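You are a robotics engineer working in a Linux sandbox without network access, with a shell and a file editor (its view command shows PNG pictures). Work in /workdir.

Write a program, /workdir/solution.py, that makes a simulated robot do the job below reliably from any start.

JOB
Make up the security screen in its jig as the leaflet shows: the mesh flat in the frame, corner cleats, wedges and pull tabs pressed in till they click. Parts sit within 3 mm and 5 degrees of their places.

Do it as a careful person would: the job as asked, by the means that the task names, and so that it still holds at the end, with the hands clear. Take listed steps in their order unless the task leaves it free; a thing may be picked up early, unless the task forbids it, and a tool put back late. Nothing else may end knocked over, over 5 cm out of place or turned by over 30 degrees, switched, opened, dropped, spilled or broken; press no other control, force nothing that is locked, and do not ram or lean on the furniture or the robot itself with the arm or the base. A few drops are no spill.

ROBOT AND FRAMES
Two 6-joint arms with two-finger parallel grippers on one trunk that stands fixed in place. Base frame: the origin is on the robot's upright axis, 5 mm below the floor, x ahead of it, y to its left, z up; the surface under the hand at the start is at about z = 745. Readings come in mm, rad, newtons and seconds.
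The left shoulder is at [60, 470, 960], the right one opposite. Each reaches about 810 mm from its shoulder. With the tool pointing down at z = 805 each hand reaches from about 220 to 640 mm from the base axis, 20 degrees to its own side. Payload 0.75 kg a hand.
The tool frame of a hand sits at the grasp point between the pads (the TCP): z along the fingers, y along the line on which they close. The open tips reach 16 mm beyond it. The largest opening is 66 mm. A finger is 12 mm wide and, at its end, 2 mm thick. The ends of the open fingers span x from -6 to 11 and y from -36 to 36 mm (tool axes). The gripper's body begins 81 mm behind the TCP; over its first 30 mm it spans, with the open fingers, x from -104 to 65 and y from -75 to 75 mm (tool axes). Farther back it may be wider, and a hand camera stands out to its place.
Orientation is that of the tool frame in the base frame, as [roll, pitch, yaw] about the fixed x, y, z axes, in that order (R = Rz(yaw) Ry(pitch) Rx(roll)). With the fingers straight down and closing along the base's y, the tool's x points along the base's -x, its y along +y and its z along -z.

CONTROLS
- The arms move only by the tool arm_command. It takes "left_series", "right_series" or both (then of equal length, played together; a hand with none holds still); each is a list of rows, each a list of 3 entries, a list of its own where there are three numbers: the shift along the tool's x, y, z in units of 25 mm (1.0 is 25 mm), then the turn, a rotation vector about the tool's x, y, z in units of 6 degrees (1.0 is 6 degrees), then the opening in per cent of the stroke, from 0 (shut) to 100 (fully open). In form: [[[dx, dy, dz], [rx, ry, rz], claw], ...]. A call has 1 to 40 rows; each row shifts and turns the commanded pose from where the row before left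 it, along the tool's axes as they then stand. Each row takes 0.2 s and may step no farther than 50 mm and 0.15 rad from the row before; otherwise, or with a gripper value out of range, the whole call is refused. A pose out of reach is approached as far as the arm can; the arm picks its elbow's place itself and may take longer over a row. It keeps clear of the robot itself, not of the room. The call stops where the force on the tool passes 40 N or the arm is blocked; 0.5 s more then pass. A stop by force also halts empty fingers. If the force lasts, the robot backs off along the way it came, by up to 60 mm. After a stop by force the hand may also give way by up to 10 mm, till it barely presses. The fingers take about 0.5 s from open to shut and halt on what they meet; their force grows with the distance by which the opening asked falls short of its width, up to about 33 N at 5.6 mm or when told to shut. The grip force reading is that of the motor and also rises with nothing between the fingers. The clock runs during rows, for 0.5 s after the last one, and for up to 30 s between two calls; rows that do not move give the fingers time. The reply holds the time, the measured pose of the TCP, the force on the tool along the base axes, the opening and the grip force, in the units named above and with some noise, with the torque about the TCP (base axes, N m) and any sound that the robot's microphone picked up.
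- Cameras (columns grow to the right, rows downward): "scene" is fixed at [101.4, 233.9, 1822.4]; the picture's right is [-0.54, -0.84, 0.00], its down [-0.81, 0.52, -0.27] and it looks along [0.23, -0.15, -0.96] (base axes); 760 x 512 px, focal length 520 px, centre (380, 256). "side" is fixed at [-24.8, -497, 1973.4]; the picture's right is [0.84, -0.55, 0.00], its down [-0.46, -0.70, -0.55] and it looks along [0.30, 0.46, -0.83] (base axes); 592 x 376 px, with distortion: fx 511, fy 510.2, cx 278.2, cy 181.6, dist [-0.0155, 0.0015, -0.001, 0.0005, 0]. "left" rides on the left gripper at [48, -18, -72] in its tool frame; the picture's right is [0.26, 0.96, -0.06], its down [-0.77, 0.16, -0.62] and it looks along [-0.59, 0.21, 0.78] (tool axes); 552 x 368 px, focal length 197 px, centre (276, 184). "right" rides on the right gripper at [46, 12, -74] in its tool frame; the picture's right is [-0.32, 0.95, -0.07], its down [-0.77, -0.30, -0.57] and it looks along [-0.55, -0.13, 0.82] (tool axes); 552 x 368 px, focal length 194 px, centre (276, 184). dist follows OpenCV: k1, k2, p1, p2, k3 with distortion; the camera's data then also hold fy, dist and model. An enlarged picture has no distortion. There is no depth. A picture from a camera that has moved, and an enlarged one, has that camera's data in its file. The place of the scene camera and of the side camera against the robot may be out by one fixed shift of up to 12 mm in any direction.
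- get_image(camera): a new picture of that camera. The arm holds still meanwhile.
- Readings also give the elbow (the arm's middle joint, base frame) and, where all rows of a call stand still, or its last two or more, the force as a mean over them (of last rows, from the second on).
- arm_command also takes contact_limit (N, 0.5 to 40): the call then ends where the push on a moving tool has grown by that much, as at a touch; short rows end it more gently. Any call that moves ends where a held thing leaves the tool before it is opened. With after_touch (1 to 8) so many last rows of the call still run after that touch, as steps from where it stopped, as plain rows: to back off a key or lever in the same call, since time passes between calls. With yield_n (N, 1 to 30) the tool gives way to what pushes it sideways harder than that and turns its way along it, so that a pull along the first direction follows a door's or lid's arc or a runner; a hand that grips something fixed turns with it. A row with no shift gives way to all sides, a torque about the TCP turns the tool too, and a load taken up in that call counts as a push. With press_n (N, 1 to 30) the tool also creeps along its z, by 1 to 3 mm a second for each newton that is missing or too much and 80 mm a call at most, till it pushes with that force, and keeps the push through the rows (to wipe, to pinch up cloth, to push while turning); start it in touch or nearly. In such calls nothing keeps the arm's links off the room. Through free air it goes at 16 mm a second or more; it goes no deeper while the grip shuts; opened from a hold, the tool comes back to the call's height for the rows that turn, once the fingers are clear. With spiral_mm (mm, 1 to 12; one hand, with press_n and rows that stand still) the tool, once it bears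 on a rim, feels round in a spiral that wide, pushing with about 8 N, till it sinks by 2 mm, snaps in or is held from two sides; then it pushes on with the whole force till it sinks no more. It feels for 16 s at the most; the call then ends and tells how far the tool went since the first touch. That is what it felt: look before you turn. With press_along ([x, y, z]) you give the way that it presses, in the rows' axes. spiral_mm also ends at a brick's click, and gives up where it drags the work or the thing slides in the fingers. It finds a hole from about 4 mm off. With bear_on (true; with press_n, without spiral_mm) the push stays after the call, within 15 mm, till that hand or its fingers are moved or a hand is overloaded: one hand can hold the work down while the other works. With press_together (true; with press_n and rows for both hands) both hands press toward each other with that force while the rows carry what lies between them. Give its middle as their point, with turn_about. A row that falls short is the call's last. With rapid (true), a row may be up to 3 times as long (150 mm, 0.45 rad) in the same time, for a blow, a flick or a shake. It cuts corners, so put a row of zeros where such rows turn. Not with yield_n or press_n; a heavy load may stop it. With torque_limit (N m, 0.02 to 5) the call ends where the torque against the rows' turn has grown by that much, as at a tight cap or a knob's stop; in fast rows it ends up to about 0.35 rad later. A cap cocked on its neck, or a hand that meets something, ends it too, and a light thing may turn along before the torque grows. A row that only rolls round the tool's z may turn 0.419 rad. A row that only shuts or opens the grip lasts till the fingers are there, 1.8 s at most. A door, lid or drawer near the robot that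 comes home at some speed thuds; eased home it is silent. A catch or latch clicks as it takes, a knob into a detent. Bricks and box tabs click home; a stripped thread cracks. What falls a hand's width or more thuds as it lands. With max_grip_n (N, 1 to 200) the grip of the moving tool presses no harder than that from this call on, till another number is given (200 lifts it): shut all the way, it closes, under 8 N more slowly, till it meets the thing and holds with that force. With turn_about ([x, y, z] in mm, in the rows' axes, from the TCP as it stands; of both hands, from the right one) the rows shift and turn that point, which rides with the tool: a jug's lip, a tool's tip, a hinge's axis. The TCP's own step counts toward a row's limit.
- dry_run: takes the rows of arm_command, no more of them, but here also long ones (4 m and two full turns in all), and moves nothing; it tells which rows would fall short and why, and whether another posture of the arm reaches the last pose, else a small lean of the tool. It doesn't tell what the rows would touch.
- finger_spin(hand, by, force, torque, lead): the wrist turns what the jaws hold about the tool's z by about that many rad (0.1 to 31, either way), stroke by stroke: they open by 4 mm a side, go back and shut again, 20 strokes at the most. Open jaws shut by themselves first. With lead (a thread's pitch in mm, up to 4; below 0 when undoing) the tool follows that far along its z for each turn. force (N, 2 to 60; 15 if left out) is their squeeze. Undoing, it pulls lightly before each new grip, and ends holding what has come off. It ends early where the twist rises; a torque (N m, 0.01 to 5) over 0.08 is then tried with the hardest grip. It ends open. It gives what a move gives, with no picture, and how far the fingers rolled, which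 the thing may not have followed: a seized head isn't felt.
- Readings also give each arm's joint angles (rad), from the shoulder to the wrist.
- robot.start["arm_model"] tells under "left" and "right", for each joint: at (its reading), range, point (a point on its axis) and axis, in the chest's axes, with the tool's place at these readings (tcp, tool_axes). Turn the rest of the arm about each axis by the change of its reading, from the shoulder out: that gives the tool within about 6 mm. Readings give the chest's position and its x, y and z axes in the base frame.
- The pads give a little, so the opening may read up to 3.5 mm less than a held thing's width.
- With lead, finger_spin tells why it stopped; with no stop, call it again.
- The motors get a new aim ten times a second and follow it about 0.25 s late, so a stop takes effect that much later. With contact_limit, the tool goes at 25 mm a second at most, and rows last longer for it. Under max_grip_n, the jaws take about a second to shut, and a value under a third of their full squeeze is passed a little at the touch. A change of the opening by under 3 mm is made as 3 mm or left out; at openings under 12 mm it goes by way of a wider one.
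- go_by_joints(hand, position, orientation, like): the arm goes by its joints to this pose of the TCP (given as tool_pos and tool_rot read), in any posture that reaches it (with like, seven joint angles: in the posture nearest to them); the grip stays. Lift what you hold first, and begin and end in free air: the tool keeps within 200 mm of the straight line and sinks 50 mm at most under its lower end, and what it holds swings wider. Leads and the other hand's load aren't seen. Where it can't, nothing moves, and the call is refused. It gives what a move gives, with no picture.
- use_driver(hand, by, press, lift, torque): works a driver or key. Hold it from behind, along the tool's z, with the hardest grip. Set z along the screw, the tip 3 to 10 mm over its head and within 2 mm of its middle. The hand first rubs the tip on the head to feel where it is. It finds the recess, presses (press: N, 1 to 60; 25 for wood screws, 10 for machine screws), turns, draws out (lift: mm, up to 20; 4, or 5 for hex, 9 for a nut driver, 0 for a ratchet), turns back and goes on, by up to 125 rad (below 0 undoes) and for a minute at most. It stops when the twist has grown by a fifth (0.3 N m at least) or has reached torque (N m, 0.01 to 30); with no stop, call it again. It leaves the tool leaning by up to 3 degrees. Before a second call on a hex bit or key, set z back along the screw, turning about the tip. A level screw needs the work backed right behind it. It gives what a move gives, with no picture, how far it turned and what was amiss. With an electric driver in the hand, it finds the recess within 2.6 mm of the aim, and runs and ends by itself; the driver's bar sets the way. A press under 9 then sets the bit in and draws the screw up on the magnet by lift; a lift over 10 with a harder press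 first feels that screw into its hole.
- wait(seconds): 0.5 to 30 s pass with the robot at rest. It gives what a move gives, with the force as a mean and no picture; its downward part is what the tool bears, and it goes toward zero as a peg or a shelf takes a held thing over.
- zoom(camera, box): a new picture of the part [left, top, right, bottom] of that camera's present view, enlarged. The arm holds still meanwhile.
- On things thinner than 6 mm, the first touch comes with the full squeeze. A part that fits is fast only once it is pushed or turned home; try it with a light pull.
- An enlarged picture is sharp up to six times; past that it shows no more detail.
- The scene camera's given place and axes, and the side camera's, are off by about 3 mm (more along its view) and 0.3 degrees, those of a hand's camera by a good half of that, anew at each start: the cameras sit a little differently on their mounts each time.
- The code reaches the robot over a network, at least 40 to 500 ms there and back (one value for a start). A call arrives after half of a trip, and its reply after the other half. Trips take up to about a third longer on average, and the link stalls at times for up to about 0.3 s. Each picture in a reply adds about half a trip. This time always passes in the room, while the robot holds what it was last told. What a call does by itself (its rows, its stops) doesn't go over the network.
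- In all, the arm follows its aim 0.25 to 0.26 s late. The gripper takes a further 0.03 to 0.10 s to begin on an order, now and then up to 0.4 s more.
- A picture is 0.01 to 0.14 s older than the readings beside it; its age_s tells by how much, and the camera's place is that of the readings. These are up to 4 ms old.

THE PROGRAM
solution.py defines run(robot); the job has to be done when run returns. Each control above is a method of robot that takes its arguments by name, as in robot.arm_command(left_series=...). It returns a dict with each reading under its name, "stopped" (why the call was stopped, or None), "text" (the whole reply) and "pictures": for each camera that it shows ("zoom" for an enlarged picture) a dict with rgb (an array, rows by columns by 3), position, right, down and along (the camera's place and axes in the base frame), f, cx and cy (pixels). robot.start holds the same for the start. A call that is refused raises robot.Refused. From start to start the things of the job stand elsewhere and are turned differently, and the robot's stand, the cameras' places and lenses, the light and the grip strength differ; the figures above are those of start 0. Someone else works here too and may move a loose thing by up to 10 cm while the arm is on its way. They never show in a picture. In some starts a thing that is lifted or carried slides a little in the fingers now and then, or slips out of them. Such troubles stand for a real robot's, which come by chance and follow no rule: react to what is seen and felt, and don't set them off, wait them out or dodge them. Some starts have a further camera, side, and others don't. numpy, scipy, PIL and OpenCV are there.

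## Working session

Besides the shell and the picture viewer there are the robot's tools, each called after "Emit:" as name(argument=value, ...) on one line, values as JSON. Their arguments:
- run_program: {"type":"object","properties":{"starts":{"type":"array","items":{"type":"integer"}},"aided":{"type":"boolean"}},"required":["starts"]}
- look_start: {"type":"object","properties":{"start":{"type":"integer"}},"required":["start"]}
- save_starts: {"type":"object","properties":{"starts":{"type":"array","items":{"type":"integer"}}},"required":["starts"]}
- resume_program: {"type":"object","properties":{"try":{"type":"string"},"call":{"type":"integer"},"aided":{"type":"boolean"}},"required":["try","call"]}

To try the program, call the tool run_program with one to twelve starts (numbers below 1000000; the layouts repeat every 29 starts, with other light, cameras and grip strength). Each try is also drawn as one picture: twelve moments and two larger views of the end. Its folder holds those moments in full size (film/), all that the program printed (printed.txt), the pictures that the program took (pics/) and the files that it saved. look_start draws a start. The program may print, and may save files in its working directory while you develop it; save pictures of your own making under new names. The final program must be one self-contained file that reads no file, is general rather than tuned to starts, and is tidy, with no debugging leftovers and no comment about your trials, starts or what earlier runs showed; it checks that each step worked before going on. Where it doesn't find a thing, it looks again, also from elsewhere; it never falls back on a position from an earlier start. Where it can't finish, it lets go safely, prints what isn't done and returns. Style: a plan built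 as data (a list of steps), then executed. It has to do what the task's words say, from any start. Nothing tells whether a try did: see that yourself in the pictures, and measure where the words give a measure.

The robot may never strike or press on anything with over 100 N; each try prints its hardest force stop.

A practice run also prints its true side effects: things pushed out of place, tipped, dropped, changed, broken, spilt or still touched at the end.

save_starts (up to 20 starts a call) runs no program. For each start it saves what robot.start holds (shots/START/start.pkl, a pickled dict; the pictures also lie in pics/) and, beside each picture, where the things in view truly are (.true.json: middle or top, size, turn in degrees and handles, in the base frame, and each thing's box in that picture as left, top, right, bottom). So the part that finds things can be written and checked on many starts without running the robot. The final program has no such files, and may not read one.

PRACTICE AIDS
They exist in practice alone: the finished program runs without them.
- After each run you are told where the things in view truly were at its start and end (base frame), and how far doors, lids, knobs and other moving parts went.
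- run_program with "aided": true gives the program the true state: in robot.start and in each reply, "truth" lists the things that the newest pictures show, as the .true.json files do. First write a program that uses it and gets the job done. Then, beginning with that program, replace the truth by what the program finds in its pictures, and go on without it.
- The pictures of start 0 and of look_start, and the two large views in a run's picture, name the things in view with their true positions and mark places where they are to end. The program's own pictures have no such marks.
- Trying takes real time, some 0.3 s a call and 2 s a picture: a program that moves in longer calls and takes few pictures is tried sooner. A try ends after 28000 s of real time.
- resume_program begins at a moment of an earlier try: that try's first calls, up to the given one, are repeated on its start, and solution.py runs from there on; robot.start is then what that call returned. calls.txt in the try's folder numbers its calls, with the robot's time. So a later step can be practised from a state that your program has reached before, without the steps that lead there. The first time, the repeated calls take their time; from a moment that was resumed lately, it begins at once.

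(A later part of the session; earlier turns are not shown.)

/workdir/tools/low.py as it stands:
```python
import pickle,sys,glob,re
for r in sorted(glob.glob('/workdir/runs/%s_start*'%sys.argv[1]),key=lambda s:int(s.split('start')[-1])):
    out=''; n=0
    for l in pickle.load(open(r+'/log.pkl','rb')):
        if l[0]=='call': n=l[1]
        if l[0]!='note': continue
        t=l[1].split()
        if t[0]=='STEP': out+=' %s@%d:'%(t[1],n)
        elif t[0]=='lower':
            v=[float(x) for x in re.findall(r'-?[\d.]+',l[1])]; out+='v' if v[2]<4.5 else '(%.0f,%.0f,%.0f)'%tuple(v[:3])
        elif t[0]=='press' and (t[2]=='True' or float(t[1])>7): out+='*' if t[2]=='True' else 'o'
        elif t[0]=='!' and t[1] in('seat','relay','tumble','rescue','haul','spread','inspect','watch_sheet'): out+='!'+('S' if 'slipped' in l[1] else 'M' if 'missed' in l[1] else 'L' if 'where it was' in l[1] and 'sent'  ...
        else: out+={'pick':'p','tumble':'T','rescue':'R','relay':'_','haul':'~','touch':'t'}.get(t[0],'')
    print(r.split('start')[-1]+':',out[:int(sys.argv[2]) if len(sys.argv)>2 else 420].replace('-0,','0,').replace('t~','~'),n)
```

```bash
cd /workdir && cat src/g_plan.py
```

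```text
# ---------------------------------------------------------------- choosing grips, ways and resting places

# pose: of the tool in the part's frame; opening: before the fingers shut; depth: of the fingertips below the top;
# dig: how much lower the hand is sent, so that a fingertip bears on what the part lies on;
# steeper: how much steeper than usual the hand stays as it takes and lays the mesh, to keep clear of things behind it.
Grip = namedtuple('Grip', 'pose width opening depth cost dig steeper', defaults=(0.0, (0.0, 0.0)))
Hold = namedtuple('Hold', 'cost arm grip pose')
Move = namedtuple('Move', 'cost arm thing grip goal manner')
COST = operator.attrgetter('cost')
LEANS = (0, 10, -10, 20, -20, 28, -28, 35, -35, 41, -41, 46, -46, 50, -50)
RELAY_COST = 2.0
BITE, STEEP, SLOPE, STEEPER = 14.0, 40 * DEG, 17 * DEG, np.array([0, 7, 14, 21]) * DEG
GAPES = (28.0, 23.0, 18.0, 13.0)
WEDGE_SPOTS = {'long wedge': (0, 25, 55, 70, 90, 103.5), 'short wedge': (0, 12, 25, 45, 57)}  # The last is the end.
# To right a wedge: its roll as it lies and as it is let go, the tool's roll, and the grips' sideways offset and dig.
WEDGE_ROLLS = ((49, 0, 35, -1.6, 3.4), (90, 56, 0, 0.0, 0.0), (180, 132, 0, 0.0, 1.5))


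def pinches(spots, width, depth, rolls=(0,), yaw=0.0, leans=LEANS, room=11.0, spare=0.0):
    """Grips across a part; a spot is the point between the fingertips, at their least height, with its cost."""
    grips = []
    for (*spot, cost), lean, roll, flip in itertools.product(spots, leans, rolls, (0, np.pi)):
        rise = max(width / 2 * np.sin(abs(roll) * DEG), spare) + 5 * np.sin(abs(lean) * DEG)
        pose = (shift(spot + rise * Z) @ turn(yaw * Z) @ turn(roll * DEG * X) @ turn(lean * DEG * Y)
                @ turn(flip * Z) @ DOWN @ shift(-TIP))
        camera_low = max(0, -pose[2, 0])
        grips.append(Grip(pose, width, width + room, depth,
                          cost + (lean / 45) ** 2 + 2 * camera_low ** 2 + abs(roll) / 6))
    return grips


def spots_along(offsets, y, z, lever):
    return [(way * x, y, z, (x / lever) ** 2) for x in offsets for way in SIDES[:1 + bool(x)]]


def near_an_end(grips, half):
    """Makes those grips on a wedge dearer in which the hand's camera does not see an end from close by."""
    ends = [max(apply(inv(grip.pose), [(half, 0, 15), (-half, 0, 15)]).tolist()) - HAND_CAMERA for grip in grips]
    return [grip._replace(cost=grip.cost + 1.5 * (np.arctan2(x, z) > 2 * DEG)) for grip, (x, _, z) in zip(grips, ends)]


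@functools.lru_cache(maxsize=None)
def upright_grips(name, scale):
    """The grips on a part that stands as it does in the screen."""
    if 'bar' in name:
        offsets = scale * np.array((0, 20, 38, 52, 64, 75) if 'long' in name else (0, 14, 30, 46))
        return pinches(spots_along(offsets, BAR_WIDTH / 2 * scale, 2.0, 42), BAR_WIDTH * scale, 12 * scale,
                       (0, 6, -6, 11, -11, 15, -15))
    rolls = (0, 7, -7, 14, -14)
    if 'wedge' in name:
        *offsets, half = scale * np.array(WEDGE_SPOTS[name])
        return near_an_end(pinches(spots_along(offsets, 0, 6.8 * scale, 70), 16 * scale, 8 * scale, rolls, spare=2.0), half)
    if name == 'cleat':
        spots = [(x * scale, 7.75 * scale, 7.6 * scale, ((x - 22) / 25) ** 2) for x in (25, 33, 41)]
        return [grip for legs, yaw in ((spots, 0), ([(y, x, z, cost) for x, y, z, cost in spots], np.pi / 2))
                for grip in pinches(legs, 15 * scale, 8 * scale, rolls, yaw, spare=2.0)]
    return [grip for width, yaw, cost in ((7, 0, 0), (26, np.pi / 2, 0.3))
            for grip in pinches([(0, 0, 16 * scale, cost)], width * scale, 13 * scale, rolls, yaw)]


def toppled_grips(kind, pose, scale):
    """For a tab or wedge on its side: the face it lies on, grips to carry it, grips to roll it on, and how far to."""
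    roll = np.arctan2(pose[2, 1], pose[2, 2]) / DEG
    if kind.name == 'tab':
        faces, spots = (90, 0), [(0, -4.7 * scale, 1.5, 0)]
        sets = [pinches(spots, 26 * scale, 13 * scale, yaw=np.pi / 2, leans=leans, room=14)
                for leans in ((0, 15, -15, -30), (-33, -38, -42, -46))]
    else:
        *faces, tilt, aside, dig = min(WEDGE_ROLLS, key=lambda row: abs(row[0] - roll))
        *offsets, half = scale * np.array(WEDGE_SPOTS[kind.name])
        spots = spots_along(offsets, aside, 3.0, 70)
        sets = [near_an_end([grip._replace(dig=dig) for grip in pinches(spots, 16 * scale, 15 * scale, [angle])], half)
                for angle in (0, tilt)]
    before, after = rolled(*faces)
    frame = inv(lying(kind.shape, before, 0, 0, 0, 0))
    return before, *([grip._replace(pose=frame @ grip.pose) for grip in grips] for grips in sets), after


def wide_grips(kind, pose):
    """For a part that lies awry: how to lay it down, and roomy grips from above at several depths."""
    roll = np.arctan2(pose[2, 1], pose[2, 2]) / DEG
    before, face = rolled(roll, roll - np.clip(roll, -33, 33) * (kind.tint != DIM))
    frame = lying(kind.shape, before, 0, 0, 0, 0)
    x, y, z = apply(frame, kind.shape.corners).max(0)
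    offsets, width, yaw = ([0], 2 * x, np.pi / 2) if kind.name == 'tab' else (x * np.array((0, 0.25, 0.5, 0.75)), 2 * y, 0)
    spots = [(*spot, cost + spot[2] / 4) for height in (1, 4.5, 8) for *spot, cost in spots_along(offsets, 0, height, 50)]
    return face, [grip._replace(pose=inv(frame) @ grip.pose, cost=grip.cost + 30 / room, dig=-1.5)
                  for room in (24, 13) for grip in pinches(spots, width, z, (0, 12, -12), yaw, room=room)]


def top_spots(kind):
    """Where the fingertips may press on a part, with the costs."""
    x, y, z = kind.shape.high
    if kind.name == 'cleat':
        return [(x * a, y * b, z, 0) for a, b in ((0.18, 0.18), (0.6, 0.16), (0.16, 0.6))]
    if kind.name == 'mesh':
        return [(a, b, z, (a * a + b * b) / 50 ** 2) for a in (0, 25, -25, 50, -50) for b in (0, 20, -20)]
    offsets = [0] if kind.name == 'tab' else x * np.array((0, 0.35, 0.7))
    rims = [(a, y * share, z, cost + 3) for a, _, _, cost in spots_along(offsets, 0, z, 70) for share in (0.1, 0.85)]
    return spots_along(offsets, kind.shape.middle[1], z, 70) + rims * ('bar' in kind.name)


def touches(spots, opening=0.0):
    """Ways to set the lowest corners of the fingertips down on the spots."""
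    grips = [grip for yaw in range(0, 180, 20) for grip in pinches(spots, 0.0, 0.0, yaw=yaw * DEG, room=opening)]
    return [grip._replace(pose=shift(5 * np.sign(grip.pose[2, 0].round(3)) * grip.pose[:3, 0] * (1, 1, 0)) @ grip.pose,
                          dig=2.5) for grip in grips]


def sheet_grips(shape):
    """Grips on the faces of the mesh, where it juts out farthest from its rest."""
    (x, y, z), grips = shape.high, []
    shares = (0, 0.4, -0.4, 0.8, -0.8)
    spots = [(x, y * share, 180) for share in shares] + [(x * share, y, 270) for share in shares]
    for (*spot, inward), swing, flip, way in itertools.product(spots, (0, 18, -18, 35, -35, 50, -50), SIDES, (0, np.pi)):
        pose = (turn(way * Z) @ shift(*spot, z / 2) @ turn((inward + swing) * DEG * Z) @ turn(np.pi / 2 * Y)
                @ turn(flip * np.pi / 2 * Z) @ shift(BITE * Z - TIP))
        if (np.abs(apply(pose, TIP)[:2]) < (x - 7, y - 7)).all():
            grips.append(Grip(pose, z, GAPES[0] + 16, 0.0, (inv(pose)[0, 3] / 60) ** 2 + (swing / 70) ** 2))
    return grips


def sheet_path(body, grip, in_frame):
    """Tool poses from outside a lying sheet's edge to where the lower finger has tilted the sheet into the grip.

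    The gripper is too broad to lie level this near the table, so it starts steeply and flattens as the edge rises.
    """
    flat = body.pose @ grip.pose
    edge, way = apply(flat, TIP - BITE * Z), unit(flat[:3, 2] * (1, 1, 0))
    beyond, axis = (corners_of(body) - edge) @ way, np.cross(Z, way)
    steeper = grip.steeper[in_frame]
    lever, lift, slope, slant = ((beyond.max(), 13.0, SLOPE + steeper, 0.0) if in_frame
                                 else (beyond.mean() + 45, 0.0, SLOPE, steeper))
    path = [shift((1 - share) * lift * Z) @ turn(share * slope * axis, edge + lever * way)
            @ turn(((1 - share) * (STEEP + steeper / 2) + share * slant) * axis, edge)
            @ shift((gape - grip.width) / 2 * Z) @ flat for share, gape in zip(np.linspace(0, 1, len(GAPES)), GAPES)]
    return [shift(-28 * way) @ path[0], *path]


def strain(arm, poses):
    """How awkward these tool poses are for the arm; infinite out of its reach, or with the gripper on the table."""
    joints = arm.calibration.joints(poses)
    room = np.ones((*joints.shape[:-1], 7))
    room[..., :6] = np.minimum(joints - JOINT_LOW, JOINT_HIGH - joints) / (0.4, 0.17, 0.45, 1.4, 0.25, 0.6)
    room[..., 6] = (poses[..., 2, :3] @ GRIPPER.corners.T).min(-1) + poses[..., 2, 3] > TABLE_HEIGHT + 6
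    near = (room > 0.1).all(-1) & (poses[..., 0, 3] < 420)
    if near.any():
        room[near, 6] = (plinth_room(arm.side, joints[near]) - 3) / 20
    room = np.clip(room, 0.1, 1)
    return np.where((room > 0.1).all(-1), ((1 - room) ** 2 * (0.8 + 0.4 / room)).sum(-1), np.inf)


def hand_fits(pose, opening, obstacles):
    """Whether the gripper keeps clear of the obstacles, and the fingers can shut without meeting one."""
    return (gap(Body(GRIPPER, pose), obstacles, 8.0) > 6.0
            and gap(Body(jaws_shape(round(opening)), pose), obstacles, 8.0) > -1.0)


def alike(kind, pose):
    """The poses that look the same as this one."""
    return [pose, pose @ HALF_TURN][:1 + kind.symmetric]


def cheapest(options):
    return min(filter(None, options), key=COST, default=None)


def wary(grips, shunned):
    """Makes those grips dearer that are like the ones that have given trouble."""
    return [grip._replace(cost=grip.cost + sum(stride(grip.pose, bad) < 90 for bad in shunned)) for grip in grips]


def holds(arms, poses, grips, obstacles, room=1.0):
    """Yields the ways to hold a thing that has one of the poses, best first, with this much more opening."""
    found, table = [], np.array([grip.pose for grip in grips])
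    for arm, pose in itertools.product(arms, poses) if grips else ():
        found += [Hold(cost + grip.cost, arm, grip, pose) for cost, grip in zip(strain(arm, pose @ table), grips)]
    for hold in sorted(found, key=COST)[:400]:
        if hold.cost < np.inf and hand_fits(hold.pose @ hold.grip.pose, hold.grip.opening + room, obstacles):
            yield hold


def direct(bench, arm, thing, grips, seat):
    """The best move with which the arm takes the thing straight to its seat."""
    obstacles = bench.bodies(thing)
    costs = strain(arm, thing.pose @ np.array([grip.pose for grip in grips]))
    grips = [grip._replace(cost=grip.cost + cost / 2) for grip, cost in zip(grips, costs) if cost < np.inf]
    return next((Move(cost, arm, thing, grip, goal, 'seat')
                 for cost, _, grip, goal in holds([arm], alike(thing.kind, seat), grips, obstacles, -4.0)
                 if hand_fits(thing.pose @ grip.pose, grip.opening + 1, obstacles)), None)


def relay(bench, arms, thing, grips, face, later, manner='relay'):
    """The best move that lays the thing down on the face, such that one of the later holds can take it there."""
    obstacles = bench.bodies(thing)
    first = list(itertools.islice(holds(arms, [thing.pose], grips, obstacles), 240))
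    first = first[:20] + first[20::5]
    places, crowding = bench.free_places(thing, face) if first and later else ([], [])
    if not len(places):
        return None
    costs = [np.array([hold.cost + strain(hold.arm, places @ hold.grip.pose) / 2 for hold in group])
             for group in (first, later)]
    bounds, best = crowding + costs[0].min(0) + costs[1].min(0), None

    def fitting(group, column, place):
        order = [k for k in np.argsort(column)[:8] if column[k] < np.inf]
        return next(((column[k], group[k]) for k in order
                     if hand_fits(place @ group[k].grip.pose, group[k].grip.opening + 3, obstacles)), (np.inf, None))

    for k in np.argsort(bounds)[:600]:
        if bounds[k] + RELAY_COST + 0.2 > (best.cost if best else 1e9):
            break
        (cost, hold), (more, _) = (fitting(group, table[:, k], places[k]) for group, table in zip((first, later), costs))
        cost += more + crowding[k] + RELAY_COST
        if cost < (best.cost if best else np.inf):
            best = Move(cost, hold.arm, thing, hold.grip, places[k], manner)
    return best


def put_aside(bench, move):
    """A move that ends this one by laying its thing down wherever that is easy."""
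    _, arm, thing, grip, *_ = move
    face = min(thing.kind.faces, key=lambda face: np.linalg.norm((face - arm.pose @ arm.load_in_tool)[2, :3]))
    places, crowding = bench.free_places(thing, face)
    costs = crowding + strain(arm, places @ inv(arm.load_in_tool)) if len(places) else []
    for k in np.argsort(costs)[:300]:
        if costs[k] < np.inf and hand_fits(places[k] @ inv(arm.load_in_tool), grip.opening, bench.bodies(thing)):
            return move._replace(goal=places[k])
    raise Trouble(f'there is no room for the {thing.kind.name}')


def haul(bench, arms, thing, grips):
    """The best move that drags the thing by its top to where it is easier to take."""
    obstacles, shape = bench.bodies(thing), thing.kind.shape
    hold = next(holds(arms, [thing.pose], touches(top_spots(thing.kind)), obstacles), None)
    fixed = bench.bodies(*(other for other in bench.things if not other.seated and other.kind.name not in ('board', 'mesh')))
    moves = []
    for angle in range(0, 360, 30) if hold else ():
        way, cost = turn(angle * DEG * Z)[:3, 0], hold.cost + 2 * RELAY_COST
        for length in range(15, 100, 15):
            goal = shift(length * way) @ thing.pose
            if gap(Body(shape, shift(3 * Z) @ goal), fixed) < 2 or strain(hold.arm, goal @ hold.grip.pose) == np.inf:
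                break
            cost += 0.1 + 4 * (gap(Body(shape, shift(3 * Z) @ goal), obstacles) < 2)
            if length % 30 == 0:
                later = next(holds([hold.arm], [goal], grips[::3], obstacles, 5.0), None)
                far = 15 + np.linalg.norm((goal[:3, 3] - SHOULDERS[hold.arm.side])[:2]) / 30
                moves.append(Move(cost + (later.cost if later else far), hold.arm, thing, hold.grip, goal, 'haul'))
    return cheapest(moves)


def clearing(bench, arms, shape, seat):
    """A move that draws the mesh back on its rest, if it juts out over the way into this seat."""
    for mesh in bench.loose('mesh'):
        if min(gap(Body(shape, shift(height * Z) @ seat), [mesh.body]) for height in (0, 8)) < 7:
            hold = next(holds(arms, [mesh.pose], touches(top_spots(mesh.kind)[:1], 45), bench.bodies(mesh)), None)
            away = shift(16 * unit((mesh.pose - seat)[:3, 3] * (1, 1, 0)))
            return hold and Move(hold.cost, hold.arm, mesh, hold.grip, away @ mesh.pose, 'haul')
    return None


def part_move(bench, arms, things, seat, shunned):
    """The best move that takes one of the things to the seat, or nearer to that; None if there is none."""
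    def options(thing):
        """Yields the thing's moves, the more roundabout ones later."""
        if thing.pose[2, 2] > 0.85 or kind.tint != DIM:
            yield cheapest(direct(bench, arm, thing, grips, seat) for arm in arms)
            yield relay(bench, arms, thing, grips, np.eye(4), seating)
            yield haul(bench, arms, thing, grips) if thing.pose[2, 2] > 0.95 else rescue(thing)
            return
        thing.pose = max(alike(kind, thing.pose), key=lambda pose: pose[2, 1])
        face, carrying, rolling, next_face = toppled_grips(kind, thing.pose, bench.scale)
        last_roll = rolling and next_face[2, 2] > 0.9
        yield cheapest(direct(bench, arm, thing, wary(rolling, shunned), seat) for arm in arms if last_roll)
        yield relay(bench, arms, thing, wary(rolling, shunned), next_face,
                    *((seating, 'relay') if last_roll else (rolling_on(next_face), 'tumble')))
        yield None if moves else relay(bench, arms, thing, wary(carrying, shunned), face, rolling_on(face))

    def rolling_on(pose):
        """The holds that roll a thing on after it has been let go in this pose and has sunk onto a face."""
        face, _, rolling, _ = toppled_grips(kind, pose, bench.scale)
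        return [Hold(grip.cost + RELAY_COST, arm, grip._replace(pose=inv(pose) @ face @ grip.pose), None)
                for arm in arms for grip in rolling]

    def rescue(thing):
        face, wide = wide_grips(kind, thing.pose)
        again = [Hold(grip.cost, arm, grip, None) for arm in arms for grip in sorted(wide, key=COST)[:2]]
        return relay(bench, arms, thing, wary(wide, shunned), face, again, 'rescue')

    kind, moves = things[0].kind, []
    urgent = (cheapest(rescue(thing) for thing in things if thing.unclear)
              or len(shunned) < 3 and clearing(bench, arms, kind.shape, seat))
    if urgent:
        return urgent
    grips = wary(upright_grips(kind.name, bench.scale), shunned)
    seating = list(itertools.islice(holds(arms, alike(kind, seat), grips, bench.bodies(*things), -4.0), 120))
    seating = seating[:20] + seating[20::5]
    for detours, found in enumerate(zip(*map(options, things)), 1):
        moves += filter(None, found)
        if moves and seating and cheapest(moves).cost < seating[0].cost + detours * (RELAY_COST + 0.8):
            break
    return cheapest(moves)


def sheet_move(bench, arms, things, seat, shunned):
    """The best move that takes the mesh to its seat; None if there is none."""
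    def approach(arm, grip, body, in_frame):
        """The cost, extra steepness and last pose of the best path to where the sheet lies."""
        paths = np.array([sheet_path(body, grip._replace(steeper=(extra, extra)), in_frame) for extra in STEEPER])
        costs = strain(arm, paths.reshape(-1, 4, 4)).reshape(len(paths), -1).max(1) + STEEPER / (18 * DEG)
        opening = GAPES[0] if in_frame else grip.opening
        return next(((costs[k], STEEPER[k], paths[k, -1]) for k in np.argsort(costs) if costs[k] < np.inf
                     and all(hand_fits(pose, opening, bench.bodies(thing)) for pose in paths[k])), None)

    (thing,), best = things, None
    for grip, arm in itertools.product(sorted(wary(sheet_grips(thing.kind.shape), shunned), key=COST), arms):
        taking = (not best or grip.cost < best.cost) and approach(arm, grip, thing.body, False)
        for goal in alike(thing.kind, seat) if taking else ():
            laying = approach(arm, grip, Body(thing.kind.shape, goal), True)
            if laying:
                costs, steeper, ends = map(np.array, zip(taking, laying))
                sway = np.linalg.norm((arm.calibration.tool(arm.joints_for(ends).mean(0)) - ends.mean(0))[2, :3])
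                cost = grip.cost + costs.sum() + 12 * sway ** 2
                best = cheapest([best, Move(cost, arm, thing, grip._replace(steeper=tuple(steeper)), goal, 'spread')])
    return best


def attitude(move):
    """The goal of the load, tilted as little as the arm's reach asks for, given how it now sits in the fingers."""
    _, arm, thing, grip, goal, _ = move
    tip, corners = apply(goal @ inv(arm.load_in_tool), TIP), apply(goal, thing.kind.shape.corners)
    tip[2] = corners[:, 2].min()
    angles, axes = np.linspace(-2.5, 2.5, 15) ** 3 * DEG, turn(heading(goal) * Z)[:3, :2]
    tilts = np.array([turn(axes @ pair, tip) for pair in itertools.product(angles, angles)])
    tilts = tilts[strain(arm, tilts @ goal @ inv(arm.load_in_tool)) < strain(arm, goal @ grip.pose) + 2]
    if not len(tilts):
        raise Trouble(f'the arm cannot get the {thing.kind.name} there as it is held')
    tilt = min(tilts, key=lambda tilt: np.ptp((apply(tilt, corners) - corners)[:, 2]))
    return shift((corners - apply(tilt, corners))[:, 2].max() * Z) @ tilt @ goal


def viewpoint(arm, point, height):
    """A tool pose this high above the point from which the hand's camera sees it."""
    x, y = (point - SHOULDERS[arm.side])[:2]
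    out = np.clip(np.hypot(x, y) + 20, 250, 600)
    return (shift(*SHOULDERS[arm.side][:2], point[2] + height) @ turn(np.arctan2(y, x) * Z) @ shift(out * X)
            @ turn(-max(out - 520, 0) / 400 * Y) @ DOWN)


def route(arm, goal, obstacles):
    """The lowest way through the air to above the goal, as legs for the arm."""
    carried = [Body(GRIPPER, np.eye(4)), Body(finger_shape(round(max(arm.width, arm.opening))), np.eye(4))]
    carried += [Body(arm.load.kind.shape, arm.load_in_tool)] if arm.load else []

    def lowest(pose):
        return min(apply(pose, corners_of(body))[:, 2].min() for body in carried) - TABLE_HEIGHT

    def room(pose):
        return min(lowest(pose) - 15, *(gap(Body(shape, pose @ place), obstacles) for shape, place in carried))

    trials = []
    for drawn_in, height in itertools.product((0, 0.25, 0.5), (55, 85, 130)):
        up, over = (arm.joints_for(shift(max(height - lowest(pose), 0) * Z) @ pose) for pose in (arm.pose, goal))
        middle = np.clip((up + over) / 2 + drawn_in * np.array([0, -0.6, 1, 0, -0.4, 0]), JOINT_LOW, JOINT_HIGH)
        samples = np.vstack([np.linspace(up, middle, 8), np.linspace(middle, over, 8)[1:]])
        rooms = [plinth_room(arm.side, samples).min() + 10, *(room(arm.calibration.tool(joints)) for joints in samples)]
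        trials.append((min(rooms), up, middle, over))
        if trials[-1][0] > 15:
            break
    _, up, middle, over = max(trials, key=lambda trial: trial[0])
    return [(up, Arm.BRISK), (middle, Arm.FAST), (over, Arm.FAST)]
```

```bash
cd /workdir && sed -i 's|^    out=..; n=0|    out=""; n=0\n    import os\n    if not os.path.exists(r+"/log.pkl"): continue|' tools/low.py && python3 tools/low.py 024 600 | tail -6; cat tools/show.py; cat runs/024_start63/printed.txt; tail -60 runs/024_start63/calls.txt | awk '{printf "%s:%s:%s ", $1,$2,substr($4,1,3)}'; ls runs/024_start63/pics | tail -5
```

```text
64:  0@0:pv 1@61:pv 2@89:!Mpv 3@141:pvvvvv!vpv_pv 4@359:pv* 5@395:pv_pvot* 6@469:pv_p(0,0,7)ot* 7@535:pv* 8@568:~~~ 9@642:pv_pv* 10@694:pvopv* 11@777:pv* 12@816:pv_pvot* 13@888:!M!Mp(6,-6,15)v* 14@1012:pv_pv* 1066
65:  0@0:pv_p(4,-1,5)v 1@141:~pv 2@192:pv 3@223:p!Spv_pvpv 4@312:pvotot* 5@372:pv_pvot* 6@442:pv_pvot* 7@507:pv* 8@536:~~ 9@596:p(3,-3,7)otototop(2,0,6)* 10@715:p(0,-1,6)* 11@747:pv* 12@789:pv_pv* 13@845:pvototvR!Mpv_pv* 14@1003:!Mpv_p(-4,-4,7)v* 1120
66:  0@0:p!S 1@101:pv 2@144:pv 3@191:pv_pv 4@281:pvot* 5@344:pv_pvotot* 6@428:pvot* 7@482:pv* 8@512:~ 9@555:pv_pvot* 10@625:pv!vpv* 11@772:pv* 12@804:pvTpvTpvTpvTpvTpvTpvTpvTpvTpvT!v 13@1089:p(2,-3,6)* 14@1124:pv_pv* 1178
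68:  0@0:pv_pv 1@119:pv 2@147:pv 3@173:~pv_pv 4@236:p(-2,-2,9)(-1,0,4)ot* 5@304:pv* 6@333:pv* 7@365:p(0,4,7)v* 8@409:!S~~~~~ 9@545:pv* 10@584:p!Spv* 11@635:pv* 12@661:p(1,1,7)op(1,1,5)otot* 13@752:pv* 14@783:pv_pv* 835
70:  0@0:pv 1@64:pv 2@93:pv 3@124:pv_pv 4@182:pvot* 5@228:p(1,0,7)v* 6@276:pvot* 7@317:pvot* 8@362:~ 9@400:p!Sp(2,0,7)o(1,-1,6)otototopvotototop(-2,-2,7)op(-1,-2,6)o!MtvRpv_pv* 10@830:p(-2,-1,10)(-1,0,7)(-1,-1,10)v* 11@914:pv* 12@957:pv_pv* 13@1018:p(2,-3,5)otopv_p(-4,2,8)* 14@1120:pv_pv_pv* 1183
71:  0@0:pv 1@79:pv 2@127:pv 3@166:pv_pv 4@231:pv* 5@265:pvot* 6@311:pvot* 7@358:pv* 8@387:~~~ 9@468:p!S!Kpv* 10@580:pvTp!K!!vpv* 11@785:pv* 12@826:pv_p(-3,1,11)o(-2,0,7)ovo(-2,0,7)o(1,0,10)!vp!vp(3,-2,10)!(7,-6,5)pvot* 13@1224:p(1,0,6) 1251
import pickle,sys,numpy as np,glob
np.set_printoptions(linewidth=200,suppress=True,precision=1)
L=pickle.load(open(glob.glob('/workdir/runs/%s*/log.pkl'%sys.argv[1])[0] if '_' not in sys.argv[1] else '/workdir/runs/%s/log.pkl'%sys.argv[1],'rb')); a,b=(int(x) for x in (sys.argv[2:4] or (0,99999))); n=0; mode=sys.argv[4] if len(sys.argv)>4 else 'nm'
for l in L:
    if l[0]=='call': n=l[1]
    if not a<=n<=b: continue
    if l[0]=='note' and 'n' in mode or l[0]=='move' and 'v' in mode: print(n,l[1])
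    if l[0]=='state' and 's' in mode: print(n,'state')
    if l[0]=='match' and 'm' in mode: print(n,'  ',l[1],'%.2f/%d'%l[2:4],np.r_[l[4][:3],np.degrees(l[4][3:])])
    if l[0]=='call':
        r=l[4]
        if isinstance(r,str): print(n,'REFUSED',l[2],r); continue
        extra=[t for t in r['text'].split('\n') if not t.startswith(('left_','right_','chest','time','stops so far','left joints allow','right joints allow'))] if l[2] in('arm_command','go_by_joints') else []
        if extra or r.get('stopped'): print(n,l[2],r.get('stopped'),extra)
        if 'c' in mode and l[2]=='arm_command':
            h='left' if 'left_series' in l[3] else 'right'; print(n,'.'.join(l[5][-4:-1]),h[0],len(l[3][h+'_series']),r['time'],r[h+'_tool_pos'],'F',r[h+'_force'],'w',r[h+'_grip_width'])
479:1054.5:go_ 480:1060.3:arm 481:1060.8:get 482:1065.7:arm 483:1067.4:arm 484:1067.8:get 485:1070.2:arm 486:1071.7:arm 487:1073.7:arm 488:1075.6:arm 489:1077.5:arm 490:1079.1:arm 491:1080.8:arm 492:1081.2:get 493:1086.9:arm 494:1087.4:get 495:1089.5:arm 496:1091.0:arm 497:1092.5:arm 498:1094.7:arm 499:1096.6:arm 500:1098.5:arm 501:1099.0:get 502:1101.5:arm 503:1103.2:arm 504:1107.9:arm 505:1108.4:zoo 506:1111.9:go_ 507:1119.0:arm 508:1119.4:get 509:1121.8:arm 510:1123.1:arm 511:1124.2:arm 512:1125.5:arm 513:1126.6:arm 514:1127.8:arm 515:1129.0:arm 516:1130.1:arm 517:1131.8:arm 518:1138.0:arm 519:1138.4:zoo 520:1141.8:go_ 521:1149.1:arm 522:1149.5:get 523:1151.9:arm 524:1154.1:arm 525:1155.6:arm 526:1156.7:arm 527:1157.8:arm 528:1159.0:arm 529:1160.2:arm 530:1161.3:arm 531:1162.5:arm 532:1163.6:arm 533:1164.8:arm 534:1165.9:arm 535:1167.0:arm 536:1168.8:arm 537:1175.1:arm 538:1175.5:zoo 573_zoom.png
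576_right.json
576_right.png
593_zoom.json
593_zoom.png
```

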